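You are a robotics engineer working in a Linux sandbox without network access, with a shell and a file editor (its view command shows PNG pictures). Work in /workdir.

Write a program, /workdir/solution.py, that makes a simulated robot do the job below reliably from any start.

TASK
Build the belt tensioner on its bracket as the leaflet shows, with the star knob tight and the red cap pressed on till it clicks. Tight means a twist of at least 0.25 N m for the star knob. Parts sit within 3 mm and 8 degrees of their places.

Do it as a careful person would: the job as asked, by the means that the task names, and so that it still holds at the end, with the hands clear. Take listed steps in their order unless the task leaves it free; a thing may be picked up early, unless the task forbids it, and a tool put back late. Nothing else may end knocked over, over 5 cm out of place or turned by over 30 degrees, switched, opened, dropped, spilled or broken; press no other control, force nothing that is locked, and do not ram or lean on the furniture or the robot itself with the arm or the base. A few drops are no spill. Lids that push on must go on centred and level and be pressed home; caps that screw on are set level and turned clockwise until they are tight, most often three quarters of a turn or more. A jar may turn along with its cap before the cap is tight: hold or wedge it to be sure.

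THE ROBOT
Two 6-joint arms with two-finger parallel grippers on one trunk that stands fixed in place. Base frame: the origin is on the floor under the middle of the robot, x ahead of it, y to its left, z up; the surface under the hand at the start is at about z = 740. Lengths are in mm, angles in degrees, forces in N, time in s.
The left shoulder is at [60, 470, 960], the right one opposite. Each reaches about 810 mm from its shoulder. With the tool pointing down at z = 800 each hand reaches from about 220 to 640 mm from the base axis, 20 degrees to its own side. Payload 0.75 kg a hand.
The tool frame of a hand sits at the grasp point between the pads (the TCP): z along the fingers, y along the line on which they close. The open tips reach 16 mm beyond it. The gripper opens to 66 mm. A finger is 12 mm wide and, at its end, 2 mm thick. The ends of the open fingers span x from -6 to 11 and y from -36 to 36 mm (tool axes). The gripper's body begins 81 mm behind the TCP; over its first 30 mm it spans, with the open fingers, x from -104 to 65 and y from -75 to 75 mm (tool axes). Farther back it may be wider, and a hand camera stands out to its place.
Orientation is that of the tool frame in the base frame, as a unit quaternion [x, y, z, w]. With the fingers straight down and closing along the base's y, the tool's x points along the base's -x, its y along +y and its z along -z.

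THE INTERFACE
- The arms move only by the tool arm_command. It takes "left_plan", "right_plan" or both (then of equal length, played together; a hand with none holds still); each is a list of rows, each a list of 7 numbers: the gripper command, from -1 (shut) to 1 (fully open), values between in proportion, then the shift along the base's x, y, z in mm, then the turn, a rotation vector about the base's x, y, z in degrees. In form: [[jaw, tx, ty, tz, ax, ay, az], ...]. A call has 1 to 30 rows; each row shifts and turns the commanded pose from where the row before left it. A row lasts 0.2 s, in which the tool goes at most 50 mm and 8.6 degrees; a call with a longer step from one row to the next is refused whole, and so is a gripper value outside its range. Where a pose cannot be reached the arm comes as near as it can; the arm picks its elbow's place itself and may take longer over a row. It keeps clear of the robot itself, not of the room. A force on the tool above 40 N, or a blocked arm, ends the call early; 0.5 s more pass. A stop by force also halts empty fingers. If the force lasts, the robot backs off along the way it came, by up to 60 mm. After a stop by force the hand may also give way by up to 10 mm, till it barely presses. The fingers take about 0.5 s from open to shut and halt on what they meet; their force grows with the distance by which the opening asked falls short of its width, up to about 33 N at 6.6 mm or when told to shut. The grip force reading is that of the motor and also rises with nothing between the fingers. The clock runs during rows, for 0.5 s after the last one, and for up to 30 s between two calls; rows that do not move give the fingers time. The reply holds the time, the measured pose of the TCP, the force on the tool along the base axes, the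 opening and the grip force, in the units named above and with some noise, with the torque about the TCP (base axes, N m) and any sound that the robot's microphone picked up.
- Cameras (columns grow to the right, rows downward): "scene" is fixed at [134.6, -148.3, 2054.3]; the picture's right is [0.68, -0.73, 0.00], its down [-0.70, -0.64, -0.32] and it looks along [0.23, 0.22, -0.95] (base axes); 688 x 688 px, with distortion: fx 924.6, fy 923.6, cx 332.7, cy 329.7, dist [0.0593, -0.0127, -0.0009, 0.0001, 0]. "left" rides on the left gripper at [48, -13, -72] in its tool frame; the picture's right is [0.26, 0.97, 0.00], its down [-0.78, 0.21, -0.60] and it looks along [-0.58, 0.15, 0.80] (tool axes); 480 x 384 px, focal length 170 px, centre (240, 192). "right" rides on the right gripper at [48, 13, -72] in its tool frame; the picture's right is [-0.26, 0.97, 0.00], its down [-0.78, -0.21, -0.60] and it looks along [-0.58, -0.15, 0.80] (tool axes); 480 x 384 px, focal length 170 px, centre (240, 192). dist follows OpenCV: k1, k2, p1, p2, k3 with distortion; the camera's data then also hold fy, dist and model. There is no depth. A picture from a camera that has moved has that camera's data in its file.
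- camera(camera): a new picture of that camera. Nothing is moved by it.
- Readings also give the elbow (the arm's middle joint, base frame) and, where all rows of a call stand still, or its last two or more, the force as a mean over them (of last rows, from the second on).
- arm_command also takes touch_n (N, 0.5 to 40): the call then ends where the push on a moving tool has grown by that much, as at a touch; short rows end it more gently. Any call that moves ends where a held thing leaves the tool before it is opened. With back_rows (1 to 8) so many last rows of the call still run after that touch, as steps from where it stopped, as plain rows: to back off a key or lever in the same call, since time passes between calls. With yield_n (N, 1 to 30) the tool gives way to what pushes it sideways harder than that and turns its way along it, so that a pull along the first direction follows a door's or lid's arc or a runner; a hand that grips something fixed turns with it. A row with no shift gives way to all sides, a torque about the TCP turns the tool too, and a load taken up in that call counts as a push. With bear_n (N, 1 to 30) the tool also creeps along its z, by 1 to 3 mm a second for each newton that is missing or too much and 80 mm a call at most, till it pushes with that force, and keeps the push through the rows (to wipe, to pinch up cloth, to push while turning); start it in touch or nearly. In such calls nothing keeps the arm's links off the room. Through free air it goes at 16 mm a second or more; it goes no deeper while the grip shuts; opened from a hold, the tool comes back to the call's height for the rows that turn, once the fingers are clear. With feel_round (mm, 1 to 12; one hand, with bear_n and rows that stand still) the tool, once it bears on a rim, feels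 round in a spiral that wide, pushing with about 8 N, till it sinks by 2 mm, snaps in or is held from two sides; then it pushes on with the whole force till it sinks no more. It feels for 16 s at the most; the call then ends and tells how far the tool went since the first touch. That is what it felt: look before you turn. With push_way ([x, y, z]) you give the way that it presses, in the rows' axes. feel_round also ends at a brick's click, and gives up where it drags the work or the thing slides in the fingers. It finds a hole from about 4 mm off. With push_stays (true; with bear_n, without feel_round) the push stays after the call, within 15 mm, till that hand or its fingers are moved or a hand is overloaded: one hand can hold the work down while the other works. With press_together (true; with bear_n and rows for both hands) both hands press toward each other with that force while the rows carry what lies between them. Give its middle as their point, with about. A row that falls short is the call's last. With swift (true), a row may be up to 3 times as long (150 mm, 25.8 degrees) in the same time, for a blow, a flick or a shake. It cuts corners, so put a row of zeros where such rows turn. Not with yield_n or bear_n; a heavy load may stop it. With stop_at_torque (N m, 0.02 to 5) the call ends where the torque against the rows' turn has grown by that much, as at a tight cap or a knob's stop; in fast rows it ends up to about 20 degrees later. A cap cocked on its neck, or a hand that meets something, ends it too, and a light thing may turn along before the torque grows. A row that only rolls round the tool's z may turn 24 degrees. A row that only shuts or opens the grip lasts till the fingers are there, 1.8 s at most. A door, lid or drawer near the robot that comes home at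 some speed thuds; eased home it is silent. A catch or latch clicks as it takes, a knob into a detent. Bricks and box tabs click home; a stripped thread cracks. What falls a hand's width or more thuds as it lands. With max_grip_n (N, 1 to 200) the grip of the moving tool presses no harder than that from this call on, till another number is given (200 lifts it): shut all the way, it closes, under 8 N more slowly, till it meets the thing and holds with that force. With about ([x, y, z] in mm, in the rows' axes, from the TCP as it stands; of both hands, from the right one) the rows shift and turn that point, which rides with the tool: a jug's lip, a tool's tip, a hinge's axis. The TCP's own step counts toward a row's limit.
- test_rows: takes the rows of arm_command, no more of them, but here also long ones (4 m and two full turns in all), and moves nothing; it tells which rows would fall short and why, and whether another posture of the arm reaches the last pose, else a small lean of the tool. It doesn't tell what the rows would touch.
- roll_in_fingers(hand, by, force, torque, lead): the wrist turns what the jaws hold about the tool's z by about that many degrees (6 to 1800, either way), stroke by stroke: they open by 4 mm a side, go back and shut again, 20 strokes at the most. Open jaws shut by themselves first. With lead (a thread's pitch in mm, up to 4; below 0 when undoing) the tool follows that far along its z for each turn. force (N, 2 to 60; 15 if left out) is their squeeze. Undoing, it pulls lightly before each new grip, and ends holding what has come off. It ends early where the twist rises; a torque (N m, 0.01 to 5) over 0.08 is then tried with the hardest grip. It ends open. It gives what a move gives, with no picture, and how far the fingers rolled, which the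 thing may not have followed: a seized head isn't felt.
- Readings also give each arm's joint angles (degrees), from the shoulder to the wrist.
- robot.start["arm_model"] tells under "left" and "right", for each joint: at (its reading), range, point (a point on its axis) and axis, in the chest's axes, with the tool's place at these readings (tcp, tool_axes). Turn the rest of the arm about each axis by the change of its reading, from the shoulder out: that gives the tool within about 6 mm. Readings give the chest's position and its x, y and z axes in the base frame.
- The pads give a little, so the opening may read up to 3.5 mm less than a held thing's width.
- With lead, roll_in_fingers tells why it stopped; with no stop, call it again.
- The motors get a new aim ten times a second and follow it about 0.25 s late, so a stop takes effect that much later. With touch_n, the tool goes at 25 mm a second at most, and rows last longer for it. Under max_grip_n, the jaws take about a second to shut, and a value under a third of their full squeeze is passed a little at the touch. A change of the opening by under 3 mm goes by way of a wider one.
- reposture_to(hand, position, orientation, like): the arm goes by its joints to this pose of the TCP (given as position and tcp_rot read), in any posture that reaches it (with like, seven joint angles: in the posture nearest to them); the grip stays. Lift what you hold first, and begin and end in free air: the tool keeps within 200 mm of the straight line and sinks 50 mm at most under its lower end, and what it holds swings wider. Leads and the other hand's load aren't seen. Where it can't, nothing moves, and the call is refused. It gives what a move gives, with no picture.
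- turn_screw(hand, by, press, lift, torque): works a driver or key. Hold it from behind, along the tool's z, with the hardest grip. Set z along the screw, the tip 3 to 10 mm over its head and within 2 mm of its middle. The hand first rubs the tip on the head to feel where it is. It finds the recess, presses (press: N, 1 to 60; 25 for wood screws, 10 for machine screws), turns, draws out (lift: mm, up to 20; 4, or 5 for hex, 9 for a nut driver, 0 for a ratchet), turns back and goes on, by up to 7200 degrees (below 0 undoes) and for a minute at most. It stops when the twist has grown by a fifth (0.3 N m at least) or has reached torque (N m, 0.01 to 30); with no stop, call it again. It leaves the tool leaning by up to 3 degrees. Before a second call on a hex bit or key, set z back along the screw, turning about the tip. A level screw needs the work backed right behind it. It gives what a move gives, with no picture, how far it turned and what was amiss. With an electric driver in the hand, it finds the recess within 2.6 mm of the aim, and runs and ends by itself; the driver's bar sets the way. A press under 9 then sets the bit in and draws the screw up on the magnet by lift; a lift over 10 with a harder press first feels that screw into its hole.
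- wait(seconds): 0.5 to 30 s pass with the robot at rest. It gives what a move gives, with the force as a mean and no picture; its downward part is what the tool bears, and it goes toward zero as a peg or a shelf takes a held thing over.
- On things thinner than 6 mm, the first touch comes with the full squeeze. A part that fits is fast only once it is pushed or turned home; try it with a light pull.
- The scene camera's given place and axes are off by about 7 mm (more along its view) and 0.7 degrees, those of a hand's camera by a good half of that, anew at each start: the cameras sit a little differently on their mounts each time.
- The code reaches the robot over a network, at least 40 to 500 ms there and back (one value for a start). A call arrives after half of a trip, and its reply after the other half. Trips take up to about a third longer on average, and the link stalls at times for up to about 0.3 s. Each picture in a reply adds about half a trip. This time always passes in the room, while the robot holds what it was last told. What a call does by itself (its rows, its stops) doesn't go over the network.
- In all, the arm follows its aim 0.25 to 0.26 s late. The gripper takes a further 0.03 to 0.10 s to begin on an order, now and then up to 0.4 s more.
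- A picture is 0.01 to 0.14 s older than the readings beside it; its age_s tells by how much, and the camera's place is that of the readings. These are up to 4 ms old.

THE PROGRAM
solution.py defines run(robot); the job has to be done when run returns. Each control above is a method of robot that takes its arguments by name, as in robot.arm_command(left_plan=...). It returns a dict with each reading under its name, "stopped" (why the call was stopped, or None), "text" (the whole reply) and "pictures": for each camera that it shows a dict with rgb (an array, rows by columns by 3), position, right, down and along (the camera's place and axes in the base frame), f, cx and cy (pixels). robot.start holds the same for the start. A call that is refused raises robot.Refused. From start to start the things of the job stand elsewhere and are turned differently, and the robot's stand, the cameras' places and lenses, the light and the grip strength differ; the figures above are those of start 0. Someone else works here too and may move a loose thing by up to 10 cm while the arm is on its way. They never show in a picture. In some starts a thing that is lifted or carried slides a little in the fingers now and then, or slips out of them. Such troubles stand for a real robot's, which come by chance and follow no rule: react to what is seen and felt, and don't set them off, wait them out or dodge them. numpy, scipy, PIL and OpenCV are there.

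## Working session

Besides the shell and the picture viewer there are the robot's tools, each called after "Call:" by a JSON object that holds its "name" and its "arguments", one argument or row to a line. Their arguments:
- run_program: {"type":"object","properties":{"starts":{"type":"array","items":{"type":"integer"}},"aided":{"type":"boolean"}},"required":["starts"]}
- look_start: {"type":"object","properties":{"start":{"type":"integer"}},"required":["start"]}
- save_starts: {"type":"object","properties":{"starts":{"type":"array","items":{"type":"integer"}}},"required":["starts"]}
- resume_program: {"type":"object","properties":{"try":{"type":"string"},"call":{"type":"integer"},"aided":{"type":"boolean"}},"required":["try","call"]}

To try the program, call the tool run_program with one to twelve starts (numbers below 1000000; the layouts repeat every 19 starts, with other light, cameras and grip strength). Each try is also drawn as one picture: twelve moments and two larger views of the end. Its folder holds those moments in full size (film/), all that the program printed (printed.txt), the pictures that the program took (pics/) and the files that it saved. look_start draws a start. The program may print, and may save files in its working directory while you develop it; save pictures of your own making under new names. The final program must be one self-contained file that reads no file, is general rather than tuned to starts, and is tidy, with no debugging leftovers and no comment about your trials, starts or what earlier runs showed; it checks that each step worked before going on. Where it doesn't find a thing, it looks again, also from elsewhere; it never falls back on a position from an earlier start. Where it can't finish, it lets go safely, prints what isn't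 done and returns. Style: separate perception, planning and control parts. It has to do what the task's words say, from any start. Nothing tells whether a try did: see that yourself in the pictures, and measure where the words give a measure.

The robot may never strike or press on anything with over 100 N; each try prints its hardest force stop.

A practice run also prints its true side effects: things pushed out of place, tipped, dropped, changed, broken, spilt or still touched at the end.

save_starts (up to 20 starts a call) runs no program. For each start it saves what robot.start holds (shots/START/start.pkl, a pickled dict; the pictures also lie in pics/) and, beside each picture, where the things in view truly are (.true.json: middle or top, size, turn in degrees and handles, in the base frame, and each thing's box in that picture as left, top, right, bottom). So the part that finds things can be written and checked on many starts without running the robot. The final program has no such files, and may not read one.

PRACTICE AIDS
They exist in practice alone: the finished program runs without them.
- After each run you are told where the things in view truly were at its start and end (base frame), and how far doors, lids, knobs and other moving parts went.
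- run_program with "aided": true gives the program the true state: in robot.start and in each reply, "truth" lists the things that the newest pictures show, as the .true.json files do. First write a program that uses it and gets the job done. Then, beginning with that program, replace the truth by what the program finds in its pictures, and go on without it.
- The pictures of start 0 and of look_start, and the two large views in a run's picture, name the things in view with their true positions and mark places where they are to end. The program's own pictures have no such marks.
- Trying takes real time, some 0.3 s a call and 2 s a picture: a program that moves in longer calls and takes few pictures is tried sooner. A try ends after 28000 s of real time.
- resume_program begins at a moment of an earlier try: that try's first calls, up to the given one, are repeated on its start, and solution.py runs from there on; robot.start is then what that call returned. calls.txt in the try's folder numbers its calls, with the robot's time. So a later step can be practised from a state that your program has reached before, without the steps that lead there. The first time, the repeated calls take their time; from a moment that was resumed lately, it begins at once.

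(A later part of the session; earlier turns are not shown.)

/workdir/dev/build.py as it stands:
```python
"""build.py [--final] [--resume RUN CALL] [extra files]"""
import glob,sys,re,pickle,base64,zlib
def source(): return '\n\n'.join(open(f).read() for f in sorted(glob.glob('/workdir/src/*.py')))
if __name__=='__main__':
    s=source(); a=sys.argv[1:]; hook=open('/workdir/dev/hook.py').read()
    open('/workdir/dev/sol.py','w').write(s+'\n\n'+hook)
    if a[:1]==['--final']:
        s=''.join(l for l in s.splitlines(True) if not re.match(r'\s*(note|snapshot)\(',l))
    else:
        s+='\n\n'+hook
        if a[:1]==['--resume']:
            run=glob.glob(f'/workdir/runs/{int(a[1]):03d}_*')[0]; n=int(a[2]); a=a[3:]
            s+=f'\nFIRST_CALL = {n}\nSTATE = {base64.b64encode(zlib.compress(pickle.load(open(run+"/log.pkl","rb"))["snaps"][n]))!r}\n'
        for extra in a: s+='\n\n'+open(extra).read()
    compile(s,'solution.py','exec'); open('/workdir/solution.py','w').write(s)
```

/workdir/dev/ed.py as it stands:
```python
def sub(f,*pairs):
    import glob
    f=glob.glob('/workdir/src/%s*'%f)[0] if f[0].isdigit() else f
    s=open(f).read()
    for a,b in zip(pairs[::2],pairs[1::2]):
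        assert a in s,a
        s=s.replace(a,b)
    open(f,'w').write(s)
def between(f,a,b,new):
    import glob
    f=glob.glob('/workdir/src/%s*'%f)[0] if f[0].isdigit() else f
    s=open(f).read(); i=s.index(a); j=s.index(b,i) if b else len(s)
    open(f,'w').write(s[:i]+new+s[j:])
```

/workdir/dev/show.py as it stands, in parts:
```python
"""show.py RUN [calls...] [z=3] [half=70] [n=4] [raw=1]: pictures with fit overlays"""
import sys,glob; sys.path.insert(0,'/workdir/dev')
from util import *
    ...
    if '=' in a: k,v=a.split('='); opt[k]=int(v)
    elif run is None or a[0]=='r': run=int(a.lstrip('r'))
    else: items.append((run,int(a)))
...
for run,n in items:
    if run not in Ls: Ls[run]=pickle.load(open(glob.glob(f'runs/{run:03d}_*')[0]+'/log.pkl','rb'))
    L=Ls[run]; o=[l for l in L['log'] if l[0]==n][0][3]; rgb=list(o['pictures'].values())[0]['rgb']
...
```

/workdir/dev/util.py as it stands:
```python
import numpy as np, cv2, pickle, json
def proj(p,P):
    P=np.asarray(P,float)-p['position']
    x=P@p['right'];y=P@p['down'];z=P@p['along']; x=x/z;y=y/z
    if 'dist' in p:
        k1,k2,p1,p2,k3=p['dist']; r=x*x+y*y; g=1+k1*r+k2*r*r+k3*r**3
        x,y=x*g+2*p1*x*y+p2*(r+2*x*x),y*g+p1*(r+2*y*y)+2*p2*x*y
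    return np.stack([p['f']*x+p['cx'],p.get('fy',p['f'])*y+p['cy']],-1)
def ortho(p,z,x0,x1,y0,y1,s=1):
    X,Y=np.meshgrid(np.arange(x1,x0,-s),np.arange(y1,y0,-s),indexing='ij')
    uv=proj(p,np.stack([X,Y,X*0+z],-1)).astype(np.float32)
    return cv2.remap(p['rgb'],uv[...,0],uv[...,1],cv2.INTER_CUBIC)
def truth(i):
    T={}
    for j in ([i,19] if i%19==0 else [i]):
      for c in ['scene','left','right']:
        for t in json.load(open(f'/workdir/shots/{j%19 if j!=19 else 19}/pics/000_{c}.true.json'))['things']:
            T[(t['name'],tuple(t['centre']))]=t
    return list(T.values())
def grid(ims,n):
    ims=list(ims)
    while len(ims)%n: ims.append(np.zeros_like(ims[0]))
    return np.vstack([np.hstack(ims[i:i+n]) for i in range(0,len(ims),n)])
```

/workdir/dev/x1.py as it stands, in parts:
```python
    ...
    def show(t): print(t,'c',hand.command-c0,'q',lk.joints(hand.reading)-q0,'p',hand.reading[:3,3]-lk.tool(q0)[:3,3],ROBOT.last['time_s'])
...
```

```bash
cd /workdir && dev/p.sh 28 10 | wc -l; cat > dev/p.sh <<'EOF'
#!/bin/bash
# p.sh RUN[_startN] [width]: print log compactly
r=${1%%_*}; s=${1#*_}; [ "$s" = "$1" ] && s='*'
cat /workdir/runs/$(printf %03d $r)_start$s/printed.txt | sed 's/array//g; s/np.float64//g; s/  */ /g; s/\[ /[/g; s/ \]/]/g' | cut -c1-${2:-170} | grep -v '^ *$' | grep -v '^ [~^]'
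EOF
dev/p.sh 28_0 130 | grep -v "bracket\|at grip\|calibrate" | head -150
```

```text
552
[3] overview [500.62 141.88] [('bush', ([391., 123.])), ('cap', ([365., -252.])), ('bearing', ([415., 33.])), ('bearing', ([484., 
== call 3 real 7s: flanged bush
[3] plan flanged bush left (27, 60, ([500.62, 141.88, 750.]), (0.39))
[11] [2.52 -1.46 1.5 3.87 -0.79 2.75 0. 1.28 -0.1 0. 1.19 0. 3.52 0.85 -6.78 0.22 0.19 -0.31 4.41 -1.01 0.27 13.43 22.47 5.16]
[11] plan flanged bush left (27, 60, ([500.62, 141.88, 750.]), (0.08))
[14] locate flanged bush 75/85 [390.78 123.33 740.] [2.24 4.69 1.35 -0.01 0.07 -0.] [([408.0, 126.0, 750.0], [740.0, 759.0], 137.0
[14] plan flanged bush left (27, 60, ([500.62, 141.88, 750.]), (0.08))
[16] locate flanged bush 73/86 [393.02 128.02 741.35] [0.79 -0.27 1.81 0.02 0.11 0.] [([408.0, 126.0, 750.0], [740.0, 759.0], 137.
[18] closed 19.0 33.0 [-0.33 0.78 0.15 -0.34 0.4 -0.]
[20] hold 58/58 19.0 [0.08 -0.06 3.32 0.17 1.18 0.]
[22] hold 58/60 19.0 [-0.12 0.04 1.9 0.13 1.79 0.01]
[24] hold 58/60 19.0 [-0.1 0.07 1.92 0.17 1.68 0.01]
[24] off [-0.77 1.33 42.27 0.29 -0.33 0.39]
== call 24 real 53s: aligned
[25] down 39.27 [-1.34 0.2 39.83] [-6.8, 4.5, 1.8]
[26] down 36.83 [-0.74 0.11 37.4] [-6.9, 2.9, 1.8]
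[27] down 29.4 [1.86 -1.2 31.12] [-5.1, 2.9, 1.4]
[28] down 23.12 [1.15 -1.21 26.8] [1.6, -0.1, 1.4]
[29] down 12.8 [1. -0.66 15.53] [1.2, -0.3, 3.2]
[30] down 1.53 [1.39 -0.48 4.68] [0.9, -0.6, 2.8]
[31] down -4.5 [1.57 -0.66 3.27] [-0.5, 0.1, 7.7]
[32] down -4.5 [1.39 -0.57 3.28] [2.9, -1.4, 0.7]
[33] down -5.0 [1.5 -0.61 3.21] [10.3, -5.1, 1.4]
[34] down -5.5 [1.55 -0.77 3.06] [8.1, -2.6, 3.4]
[35] down -6.0 [1.59 -0.71 3.21] [2.1, -2.1, 0.0]
[36] down -6.5 [1.55 -0.86 3.14] [9.2, -5.0, 0.5]
[37] down -7.0 [1.39 -0.77 3.08] [8.1, -4.9, 1.0]
[40] seated 113/117 52/54 [0.59 -0.09 -1.18 -1.72 -1.47 -0.] [([520.0, 145.0, 760.0], [750.0, 769.0], 157.0, 0)]
== call 40 real 117s: tensioner arm
[40] plan tensioner arm left (27, 72, ([563. , 321.77, 740.]), (3.49))
[42] locate tensioner arm 180/180 [605. 197.62 740.] [0.17 -3.12 -1.19 0.05 0.51 -0.07] [([625.0, 157.0, 771.0], [740.0, 803.0], -
[42] plan tensioner arm left (27, 72, ([563. , 321.77, 740.]), (3.49))
[45] locate tensioner arm 93/93 [605.17 194.51 738.81] [-0.15 0.12 -0.28 -0.19 0.29 0.12] [([625.0, 157.0, 771.0], [740.0, 803.0],
[47] closed 10.9 33.0 [-0.79 0.37 -1.53 0.15 -0.22 0.39]
[51] put down [563.8 320.65 740.43]
[52] plan tensioner arm left (27, 0, ([500.62, 141.88, 755.5]), (0.1))
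[55] locate tensioner arm 175/179 [563.8 320.65 740.] [0.21 -0.9 1.92 0.06 0.61 0.01] [([603.0, 288.0, 771.0], [740.0, 803.0], -60
[55] plan tensioner arm left (27, 0, ([500.62, 141.88, 755.5]), (0.09))
[57] locate tensioner arm 171/178 [564.01 319.75 741.92] [0.23 0.14 0.84 -0.08 0.65 0.03] [([603.0, 288.0, 771.0], [740.0, 803.0],
[62] closed 33.6 33.5 [-2.03 -1.83 -0.1 -0.22 0.33 -0.02]
[64] hold 140/159 33.4 [-1.27 -0.2 0.41 0.35 -0.18 -0.16]
[66] hold 136/159 33.4 [-1.28 -0.18 0.38 0.52 -0.06 -0.14]
[68] hold 138/159 33.4 [-1.24 -0.18 0.38 0.53 -0.07 -0.14]
[68] off [2.5 0.34 37.65 -0.04 -0.36 0.18]
== call 68 real 262s: aligned
[69] down 34.65 [2.34 0.93 34.17] [-0.9, 0.8, 1.0]
[70] down 31.17 [0.73 1.44 30.45] [0.6, 0.3, 1.0]
[71] down 22.45 [-0.96 0.9 20.67] [-0.2, 0.7, 1.8]
[72] down 6.67 [0.47 0.15 5.86] [-4.2, 2.2, 1.6]
[73] down -4.5 [1.1 -0.95 2.25] [-8.8, 6.7, 10.9]
[74] down -4.5 [1.3 -0.99 2.24] [-5.2, 4.1, 7.3]
[77] seated 141/141 96/101 [0.18 0.24 5.85 5.5 -0.03 -0.01] [([521.0, 97.0, 788.0], [750.0, 826.0], -89.0, 6)]
== call 77 real 287s: clamp washer
[77] plan clamp washer left (27, 348, ([500.62, 141.88, 769.5]), (0.15))
[79] locate clamp washer 71/72 [463. 416.49 740.] [1.33 -1.7 1.51 -0.01 -0.02 -0.] [([480.0, 419.0, 744.0], [740.0, 748.0], 0.0, 0
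[79] plan clamp washer left (27, 348, ([500.62, 141.88, 769.5]), (0.15))
[81] locate clamp washer 68/72 [464.33 414.79 741.51] [-0.14 -0.01 1.89 -0.02 -0.01 -0.] [([480.0, 419.0, 744.0], [740.0, 748.0], 
[84] closed 32.5 32.7 [0.39 0.08 1.62 0.08 -0.13 -0.43]
[86] hold 55/58 32.5 [0.13 -0.15 2.72 0.03 -0.7 -0.]
[88] hold 57/58 32.5 [0.16 -0.19 2.68 0.22 -0.54 -0.]
[90] hold 57/58 32.5 [0.24 -0.19 2.66 0.23 -1.16 -0.]
[90] off [-0.02 -0.96 20.64 -0.17 0.61 -0.21]
== call 90 real 320s: aligned
[91] down 12.64 [3.08 -1.54 17.35] [-3.1, 1.8, 5.8]
[92] down 14.35 [1.97 -0.69 17.19] [8.2, -7.1, -4.1]
[93] down 14.19 [0.32 1.2 15.52] [7.7, -7.9, -3.6]
[94] down 7.52 [-0.37 0.89 9.09] [-1.5, 1.1, 1.3]
[95] down -4.5 [1.02 0.65 3.61] [-8.1, 7.5, 11.5]
[96] down -4.5 [1.02 0.55 3.51] [-7.1, 7.3, 10.3]
[97] down -4.99 [1.02 0.53 3.48] [-8.1, 6.9, 7.4]
[98] down -5.5 [0.64 0.25 3.77] [-2.7, 1.9, 1.8]
[99] down -5.73 [0.79 0.24 3.47] [1.4, -3.6, 3.7]
[100] down -6.5 [0.82 0.28 3.47] [1.8, -4.1, 5.4]
[101] down -7.0 [0.89 0.26 3.46] [1.1, -1.5, 3.3]
[104] seated 76/76 48/48 [0.09 0.17 1.76 -0.84 -0.63 -0.] [([520.0, 144.0, 774.0], [770.0, 778.0], -49.0, 0)]
== call 104 real 369s: star knob
[104] plan star knob left (27, 0, ([500.62, 141.88, 777.5]), (0.23))
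[106] locate star knob 89/90 [317.97 280.14 740.] [-0.79 1.46 0.92 -0.01 -0. -0.02] [([336.0, 283.0, 752.0], [740.0, 763.0], 171.0
[106] plan star knob left (27, 0, ([500.62, 141.88, 777.5]), (0.23))
[108] locate star knob 90/90 [317.18 281.6 740.92] [-0.22 0.39 1.41 -0.01 -0.02 0.11] [([336.0, 283.0, 752.0], [740.0, 763.0], 171
[113] closed 35.6 33.6 [1.08 0.96 1.48 -0.08 -0.24 0.2]
[115] hold 69/69 35.6 [-0.29 0.27 4.85 1.95 -0.12 0.47]
[117] hold 66/70 35.6 [-0.15 0.17 4.3 1.4 -0.44 0.43]
[119] hold 65/69 35.6 [-0.25 0.22 4.93 1.81 -0.19 0.45]
[119] off [1.11 -2.51 15.05 -0.24 -0.6 -0.11]
== call 119 real 389s: aligned
[120] down 6.25 [-0.06 -0.17 5.03] [2.5, -3.7, 3.3]
[121] down -2.97 [0.47 -0.09 4.71] [-5.0, 2.2, 14.4]
[122] down -3.79 [0.41 -0.21 4.69] [-4.5, 0.1, 10.9]
[123] down -4.31 [0.35 -0.22 4.7] [-3.8, -0.6, 8.8]
[124] down -4.8 [0.34 -0.23 4.7] [-1.1, -0.7, 4.1]
[125] down -5.3 [0.34 -0.17 4.74] [1.9, -5.7, 2.8]
[126] down -5.76 [0.37 -0.13 4.64] [0.9, -3.4, 5.9]
[129] hold 56/66 35.2 [-0.81 -0.17 2.43 -0.04 1.62 2.06]
[129] off [-0.84 0.31 13.34 2.78 -0.53 1.49]
== call 129 real 414s: aligned
[130] down -0.46 [0.75 -1.93 3.96] [-0.7, -1.2, 1.4]
[131] down 0.96 [0.53 0.31 3.25] [5.1, -6.2, -3.5]
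[132] down -4.5 [1.17 -0.03 3.06] [-9.7, 9.1, 11.6]
[133] down -0.44 [0.8 0.17 3.26] [-0.2, 1.6, 0.2]
[134] down -4.5 [1.07 -0.04 3.06] [-5.4, 4.3, 12.3]
[135] down -0.44 [0.49 0.27 3.27] [3.1, -2.5, 0.4]
[136] down -4.5 [0.76 -0.03 3.17] [-2.8, 3.6, 9.7]
[137] down -5.0 [1.04 0.02 3.09] [2.3, -4.1, 7.2]
[138] down -0.91 [0.35 0.34 4.87] [0.2, 0.5, -0.1]
[139] down -3.13 [0.83 -0.04 3.28] [-2.0, 1.8, 6.5]
[140] down -4.5 [1.11 -0.01 3.17] [-1.3, -0.2, 12.1]
[141] down -0.33 [0.24 0.93 3.21] [5.9, -6.4, 1.8]
[142] down -4.5 [0.35 0.83 3.11] [0.6, 0.5, 7.8]
[143] down -5.0 [1.06 0.09 3.18] [-5.3, 7.2, 3.3]
[144] down -0.82 [0.44 0.36 3.28] [7.5, -6.2, -0.3]
[145] down -4.5 [0.71 0.16 3.18] [-2.9, 3.3, 8.5]
[146] down -5.0 [1.12 0.05 3.08] [2.0, -0.4, 5.1]
[147] down -0.92 [0.17 0.65 4.17] [4.7, -3.7, -1.1]
[148] down -3.83 [0.78 0.14 3.26] [-2.4, 2.8, 7.9]
[149] down -5.0 [1.01 0.14 3.28] [-2.1, 4.1, 4.4]
[150] down -0.72 [0.18 0.62 3.28] [8.8, -8.0, 0.7]
[151] down -4.5 [0.38 0.5 3.28] [-4.6, 6.6, 8.9]
[152] down -5.0 [1.16 0.09 3.17] [2.4, -2.0, 5.2]
[153] down -0.83 [0.31 0.35 3.36] [1.6, -1.0, -1.6]
[154] down -4.5 [0.84 0.03 3.16] [-0.5, 0.2, 8.1]
[155] down -5.0 [0.91 0.06 3.07] [2.2, -0.6, 4.2]
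[156] down -5.5 [1.02 0.06 3.25] [3.7, -3.4, 4.9]
[157] down -1.25 [0.15 0.61 3.16] [9.2, -7.8, -1.5]
[158] down -4.5 [0.81 0.18 2.95] [-0.6, 0.1, 9.9]
[160] pull 0.33 [12.2, -8.7, -17.1]
== call 161 real 500s: tighten
[161] stroke left 0 19
[166] turned 180.0 0.09 35.5 [3.0, -2.7, -1.3] [1.4 -1.53 -1.49 0.65 -0.08 0.31]
[168] turned 360.0 0.07 35.4 [6.0, -4.8, 0.9] [1.22 -1.68 -1.72 0.6 0.33 0.39]
[170] turned 540.0 0.07 35.3 [4.5, -3.1, -0.7] [1.32 -1.28 -0.39 0.55 0.22 0.3]
[172] turned 720.0 0.08 35.2 [13.8, -9.5, 3.7] [1.61 -1.56 -0.3 0.6 0.08 0.66]
[174] turned 900.0 0.1 35.5 [11.0, -8.1, 2.6] [1.32 -1.38 -0.55 0.6 0.32 0.24]
[176] turned 1080.0 0.08 35.1 [-2.1, 2.0, 0.2] [0.99 -0.84 -0.73 0.65 0.17 0.32]
[178] turned 1260.0 0.06 35.2 [-1.5, 1.0, -0.3] [1.53 -1.76 0.82 0.4 0.17 0.26]
[180] turned 1290.0 0.05 35.5 [-10.4, 8.0, 0.9] [0.77 0.87 0.67 0.47 0.48 0.32]
[181] turned 1320.0 0.05 35.5 [-1.8, 0.8, 2.8] [1.69 1.02 0.53 0.51 0.52 0.26]
[182] turned 1350.0 0.06 35.5 [5.8, -2.8, 0.3] [2.34 0.41 0.51 0.37 0.4 0.32]
[183] turned 1380.0 0.05 35.5 [1.5, -1.2, 0.3] [2.45 -0.31 0.38 0.35 0.35 0.54]
[184] turned 1410.0 0.13 35.5 [1.4, -1.5, -0.9] [2.35 -1.19 0.26 0.37 0.32 0.91]
[185] turned 1440.0 0.24 35.5 [-1.8, 2.1, -0.1] [1.74 -1.77 0.24 0.47 0.31 1.84]
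[187] turned 1470.0 0.39 35.7 [2.3, -2.0, -0.5] [0.49 0.08 0.94 -0.1 -0.15 2.89]
[188] turned 1500.0 0.76 35.8 [-7.4, 4.4, 1.0] [0.9 0.2 0.71 0.07 0.14 4.47]
[189] turned 1530.0 0.56 35.5 [-2.1, 2.9, 0.4] [2.52 0.73 0.6 0.49 0.25 3.41]
[190] tight True
[192] seated 124/124 0/5 None [([520.0, 145.0, 789.0], [778.0, 801.0], 58.0, 0)]
[194] seated 195/195 42/47 [0.31 -0.08 3.04 -0.17 -0.08 4.89] [([520.0, 145.0, 789.0], [778.0, 801.0], 58.0, 0)]
== call 194 real 667s: axle spacer
[194] plan axle spacer left (27, 276, ([501.74, 51.88, 769.5]), (0.12))
[197] locate axle spacer 64/64 [436.78 -23.9 740.] [-0.27 0.85 -0.13 -0. -0. 0.] [([456.0, -21.0, 745.0], [740.0, 750.0], -93.0, 0
```

View /workdir/runs/028_start0/film.png

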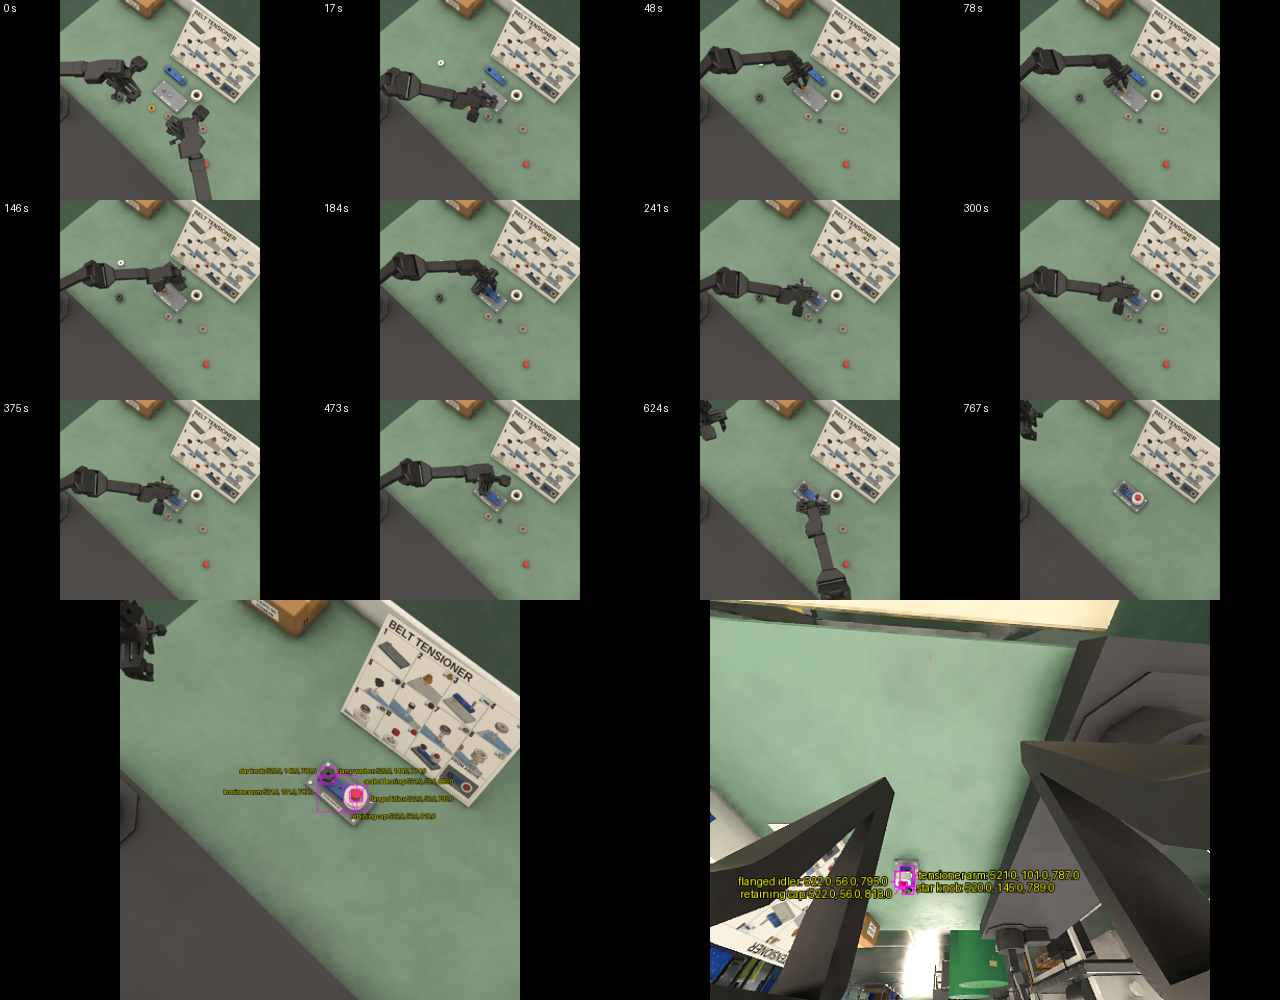

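```bash
cd /workdir; for s in 0 2; do dev/p.sh 28_$s 200 | grep -A1 "calibrate"| grep -v '^--'; done; ls runs/028_start0 | head; cat > /tmp/e.py <<'EOF'
import sys; sys.path.insert(0,'/workdir/dev')
from ed import *
sub('/workdir/dev/show.py',"run=int(a.lstrip('r'))","run=a.lstrip('r')","pickle.load(open(glob.glob(f'runs/{run:03d}_*')[0]+'/log.pkl','rb'))","load(run)")
open('/workdir/dev/util.py','a').write('''def folder(run):
    import glob
    r,_,s=str(run).partition('_'); return glob.glob(f'/workdir/runs/{int(r):03d}_start{s or "*"}')[0]
def load(run): return pickle.load(open(folder(run)+'/log.pkl','rb'))
''')
sub('/workdir/dev/build.py',"run=glob.glob(f'/workdir/runs/{int(a[1]):03d}_*')[0];","sys.path.insert(0,'/workdir/dev'); from util import folder; run=folder(a[1]);")
EOF
python3 /tmp/e.py; python3 dev/show.py 28_0 $(dev/p.sh 28_0 | grep "calibrate left" | sed 's/^\[\([0-9]*\).*/\1/') z=2 half=0 n=2
```

```text
[5] calibrate left 1 75/76 121/200
[7] calibrate left 1 76/76 96/224
[9] calibrate left 2 74/76 233/258
[11] calibrate left 3 76/76 211/212
[11] [2.52 -1.46 1.5 3.87 -0.79 2.75 0. 1.28 -0.1 0. 1.19 0. 3.52 0.85 -6.78 0.22 0.19 -0.31 4.41 -1.01 0.27 13.43 22.47 5.16]
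[242] calibrate right 0 54/54 30/85
[244] calibrate right 1 76/76 57/76
[246] calibrate right 2 76/76 115/115
[249] calibrate right 3 76/76 210/210
[249] [-0.03 0.04 -0.17 1.61 1.89 -2.73 0. -0.04 -0.02 0. 0. 0. -8.21 1.14 10.38 -0.21 0.05 0.43 0.77 -0.12 -0.16 -9.87 -7.38 0.06]
[5] calibrate left 1 76/76 214/218
[7] calibrate left 2 76/76 220/220
[9] calibrate left 3 76/76 274/274
[11] calibrate left 4 76/76 236/236
[11] [0.08 0.26 -0.35 0.99 -1.22 -0.31 0. -0.11 -0.07 0. -0.25 0. -1.93 2. 0.66 0.25 0.12 0.51 -0.14 -0. -0.26 -0.92 -3.11 -0.17]
[171] calibrate right 0 54/54 42/58
[173] calibrate right 1 76/76 157/157
[175] calibrate right 2 76/76 127/127
[177] calibrate right 3 76/76 196/196
[177] [0.11 0.03 -0.38 -0.05 -0.1 0.41 0. 0.14 -0.07 0. -0.15 0. 2.4 2.43 -5.38 -0.02 0.26 0.35 -0.33 -0.03 -0.27 0.8 -5.6 -0.33]
calls.txt
film
film.png
log.pkl
pics
printed.txt
solution.py
```

View /workdir/view/a.png

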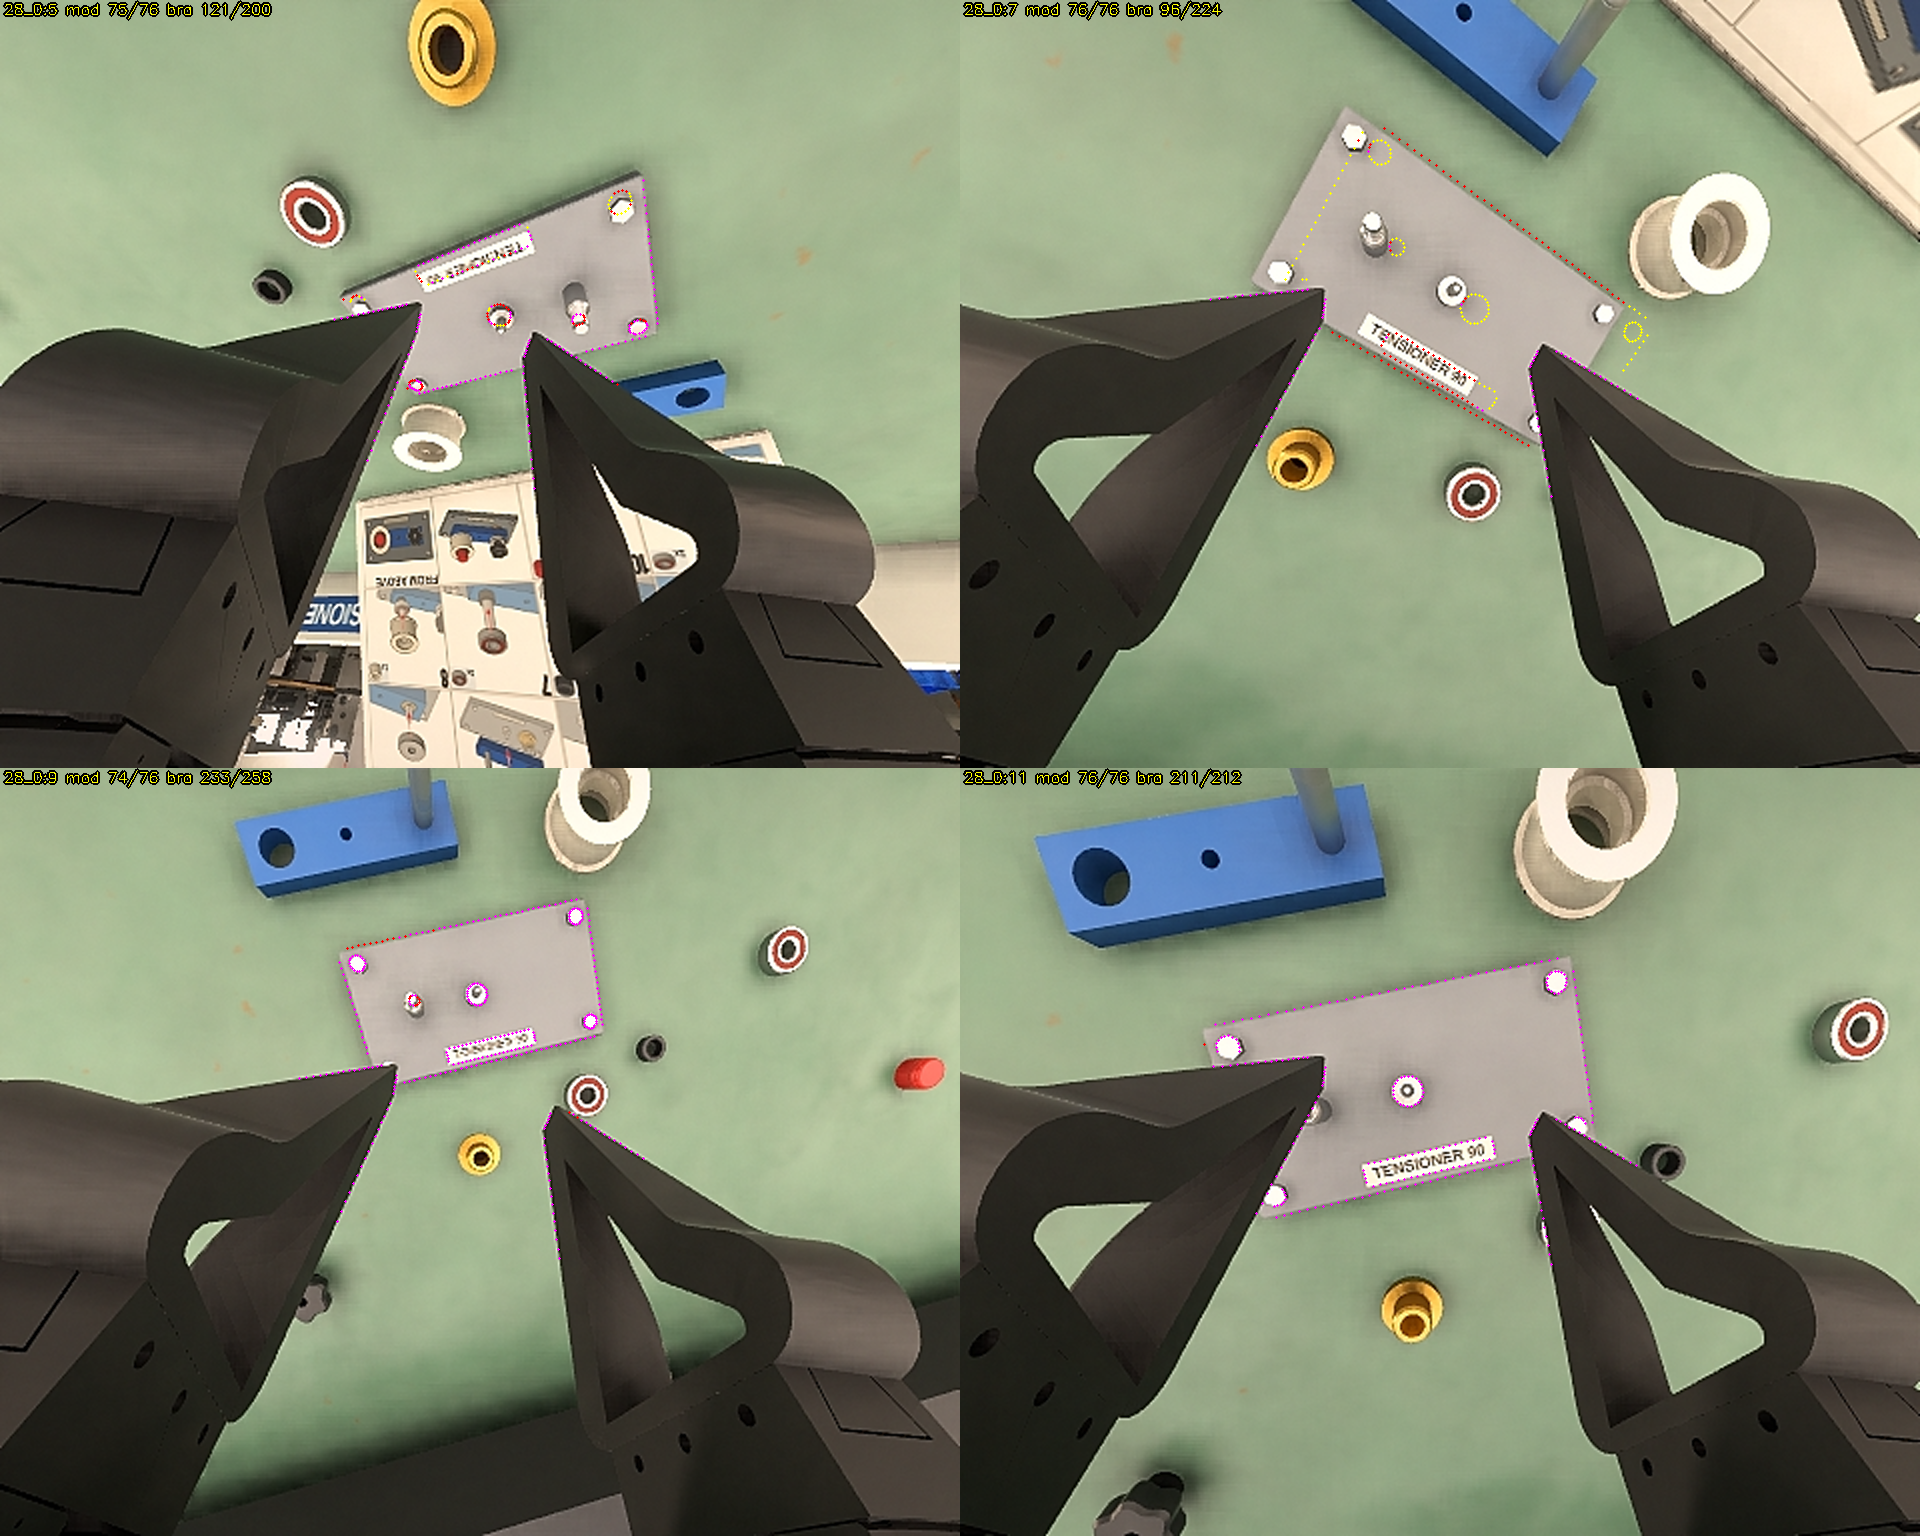

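```bash
cd /workdir && dev/p.sh 28_0 120 | grep -v "bracket\|at grip\|calibrate\|aligned" | sed -n '/^\[197\]/,$p' | sed 's/\[(\[.*\], \(\[[0-9., ]*\]\),.*/ T\1/'
```

```text
[197] locate axle spacer 64/64 [436.78 -23.9 740.] [-0.27 0.85 -0.13 -0. -0. 0.] [([456.0, -21.0, 745.0], [740.0, 750.0]
[197] plan axle spacer left (27, 276, ([501.74, 51.88, 769.5]), (0.15))
[199] locate axle spacer 62/64 [436.51 -23.05 739.87] [0.25 -0.21 -0.1 -0.04 0.06 0.] [([456.0, -21.0, 745.0], [740.0, 7
[202] closed 17.7 33.1 [4.74 -0.14 0.92 -0.66 -0.67 0.19]
[204] hold 44/44 17.7 [-1.56 0.24 -0.01 0.13 0.4 0.]
[206] hold 46/46 17.7 [-1.52 0.26 -0.09 0.27 0.01 0.]
[206] arm 43/43 [-0.12 0.26 -0. 0. -0. -0.24]
[208] hold 44/46 17.7 [-1.52 0.27 -0.13 0.27 -0.01 -0.]
[208] arm 45/45 [0. 0.14 -0. -0. 0. -0.02]
[208] off [-0.08 0.41 54.27 -0.11 0.28 0.33]
[209] down 46.27 [0.03 -0.16 45.02] [-4.3, 4.1, 1.4]
[210] down 37.02 [0.36 -0.47 35.71] [-2.7, 2.6, 2.7]
[211] down 21.71 [0.62 -0.33 20.86] [-1.6, 1.0, 2.7]
[212] down 6.86 [0.29 -0.37 5.85] [-0.1, -0.2, 3.6]
[213] down -4.5 [1.03 -0.53 -0.03] [-5.8, 5.0, 14.6]
[216] seated 164/164 26/26 [0.23 0.08 2.16 -0.05 -0.02 0.]  T[770.0, 780.0]
== call 216 real 756s: sealed bearing
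[216] plan sealed bearing left (27, 156, ([501.21, 52.27, 779.5]), (0.08))
[218] locate sealed bearing 124/124 [415. 33.12 740.] [-1.03 0.27 -0.15 0. -0. 0.] [([433.0, 35.0, 745.0], [740.0, 750.0
[218] plan sealed bearing left (27, 156, ([501.21, 52.27, 779.5]), (0.08))
[220] locate sealed bearing 120/124 [413.97 33.4 739.85] [-0.13 0.05 0.07 -0. -0. -0.] [([433.0, 35.0, 745.0], [740.0, 7
[223] closed 30.4 33.2 [-1.26 -1.12 0.71 0.13 0.03 -0.3]
[225] hold 88/109 30.4 [-0.15 0.15 0.45 0.07 0.2 -0.]
[227] hold 88/110 30.4 [-0.29 0.12 0.45 0.03 0.73 -0.]
[227] arm 30/30 [-0.12 -0. 0. -0. 0. 0.29]
[229] hold 92/109 30.4 [-0.23 0.13 0.32 0.04 0.46 -0.]
[229] arm 31/31 [-0.05 -0. 0. -0. 0. 0.06]
[229] off [1.15 0.14 47.08 0. 0.02 0.31]
[230] down 44.08 [2.01 -1.39 45.76] [-1.1, 1.7, 2.4]
[231] down 42.76 [0.37 -0.61 42.57] [3.6, -4.7, -0.1]
[232] down 34.57 [0.4 -0.26 34.49] [0.6, -0.4, 1.7]
[233] down 26.49 [0.52 -0.13 28.29] [0.5, -1.2, 2.1]
[234] down 14.29 [0.23 0.36 16.83] [0.9, -0.7, 2.3]
[235] down 2.83 [-0.15 0.26 3.79] [0.8, -0.4, 2.4]
[236] down -4.5 [0.56 0.13 0.23] [-1.0, 0.8, 7.2]
[239] seated 162/162 67/67 [0.24 -0.08 -0.07 -0.29 -0.09 0.]  T[780.0, 790.0]
== call 239 real 835s: flanged idler
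[239] plan flanged idler right (40, 324, ([501.59, 52.28, 779.5]), (2.72))
[249] [-0.03 0.04 -0.17 1.61 1.89 -2.73 0. -0.04 -0.02 0. 0. 0. -8.21 1.14 10.38 -0.21 0.05 0.43 0.77 -0.12 -0.16 -9.87 
[249] plan flanged idler right (-44, 132, ([365., 25., 740.]), (5.92))
[251] locate flanged idler 112/112 [593.41 1.38 740.] [-1.14 -0.15 -0.61 0. 0. 0.] [([611.0, 4.0, 755.0], [740.0, 770.0]
[251] plan flanged idler right (-44, 132, ([365., 25., 740.]), (5.8))
[257] closed 54.4 32.5 [-1.29 -0.56 -0.4 -0.47 0.19 -0.43]
[262] put down [365.43 26.29 739.57]
[263] plan flanged idler left (27, 132, ([501.59, 52.28, 779.5]), (0.41))
[266] locate flanged idler 100/112 [365.43 26.29 740.] [-1.47 0.55 0.77 -0.01 0.04 -0.] [([383.0, 29.0, 755.0], [740.0, 
[266] plan flanged idler left (27, 132, ([501.59, 52.28, 779.5]), (0.11))
[268] locate flanged idler 107/112 [363.96 26.84 740.77] [0.04 0.1 0.13 -0.01 0.03 -0.] [([383.0, 29.0, 755.0], [740.0, 
[270] closed 54.4 32.8 [1.95 0.5 -0.66 0.07 -0.34 0.12]
[272] hold 95/97 54.4 [0.47 0.36 -0.82 0.23 0.02 -0.]
[274] hold 96/97 54.4 [0.5 0.28 -0.83 0.05 -0.05 0.]
[274] arm 14/14 None
[276] hold 95/97 54.4 [0.46 0.29 -0.83 0.07 0.02 -0.]
[276] arm 26/26 [-0.04 -0. 0. 0. -0. 0.]
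[276] off [-1.44 -2.55 45.85 0.01 -0.27 0.07]
[277] down 42.85 [-0.69 -2.95 42.51] [-4.9, 4.6, 2.5]
[278] down 39.51 [0.44 -1.27 38.3] [-3.1, 2.1, 1.1]
[279] down 30.3 [0.67 0.19 29.99] [0.6, -0.4, 2.3]
[280] down 15.99 [-0.25 1.08 13.54] [-2.2, 0.2, 2.5]
[281] down -0.46 [0.89 -0.02 1.18] [-5.3, 5.3, 7.1]
[284] seated 117/117 99/112 [0.43 0.07 0.92 0.36 0.15 0.]  T[780.0, 810.0]
== call 284 real 995s: sealed bearing
[284] plan sealed bearing right (36, 180, ([501.56, 52.28, 799.5]), (0.77))
[287] locate sealed bearing 124/124 [483.75 -134.38 740.] [0.98 -0.74 -0.69 -0. 0. 0.] [([521.0, 55.0, 785.0], [780.0, 7
[287] plan sealed bearing right (36, 180, ([501.56, 52.28, 799.5]), (0.47))
[289] locate sealed bearing 124/124 [484.73 -135.11 739.31] [0. -0.08 -0.07 0.01 -0.01 0.] [([521.0, 55.0, 785.0], [780.
[293] closed 30.7 33.1 [0.24 1.56 -0.1 -0.09 0.24 0.33]
[295] hold 111/111 30.7 [-1.57 -0.07 -0.33 -0.19 1.21 0.]
[297] hold 100/111 30.7 [-1.74 -0.1 -0.52 -0.28 2.01 0.]
[297] arm 20/20 [0.02 0. -0.01 -0. 0. 0.04]
[300] hold 97/112 30.7 [-1.74 -0.07 -0.61 -0.03 2.01 0.]
[300] arm 29/29 [-0.02 -0.21 -0.03 -0. -0. 0.01]
[300] off [1.14 -0.3 24.73 -0.16 -0.34 -0.02]
[301] down 12.73 [1.29 -0.57 11.34] [2.2, 2.2, 1.6]
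[302] down 3.34 [0.61 -0.03 1.76] [1.1, 2.1, 2.7]
[303] down -4.5 [1.18 0.59 -0.09] [-0.6, 1.3, 11.6]
[306] seated 132/132 61/82 [0.12 0.12 -0.71 0.14 0. 0.]  T[780.0, 790.0]
== call 306 real 1052s: retaining cap
[306] plan retaining cap right (36, 144, ([501.64, 52.07, 809.5]), (0.63))
[308] locate retaining cap 56/56 [364.55 -251.95 740.] [1.07 -1.21 -0.07 -0.02 -0.07 -0.] [([383.0, -249.0, 747.0], [740
[308] plan retaining cap right (36, 144, ([501.64, 52.07, 809.5]), (0.63))
[310] locate retaining cap 56/56 [365.62 -253.16 739.93] [0.09 -0.22 -0.3 0.01 -0.05 -0.] [([383.0, -249.0, 747.0], [740
[313] closed 25.1 32.9 [0.94 0.7 -0.38 0. -0.08 0.27]
[315] hold 31/37 25.1 [0.25 -0.17 -1.59 -0.14 0.31 -0.]
[317] hold 31/39 25.1 [-0.67 -0.71 -2.46 -0.59 3.49 -0.]
[317] arm 15/15 None
[319] hold 28/37 25.1 [-0.03 -0.23 -2.5 -0.18 1.38 -0.]
[319] arm 32/32 [-0.06 0.03 -0.01 -0. -0. 0.13]
[319] off [-0.02 -1.18 15.63 -1.42 1.43 -0.15]
[320] down 11.13 [0.81 -0.62 10.92] [-9.7, -12.7, 0.2]
[321] down 7.92 [1.11 -0.48 9.63] [-3.0, -2.9, 1.8]
[322] down 1.63 [1.15 -0.09 3.24] [2.1, 2.8, 2.3]
[323] down -4.5 [1.02 0.67 -2.23] [5.6, 6.8, 6.2]
[324] press 6.0 [0.51 0.37 0.18] [-11.8, -14.4, 8.3]
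 ! 325 arm_command {'heard': 'snap'}
[325] press 9.0 [0.69 0.22 -1.14] [-11.5, -12.9, 11.9]
[328] seated 129/129 56/56 [0.36 0.09 -0.08 -0.15 -0.07 0.]  T[810.0, 825.0]
== call 329 real 1128s: end
```

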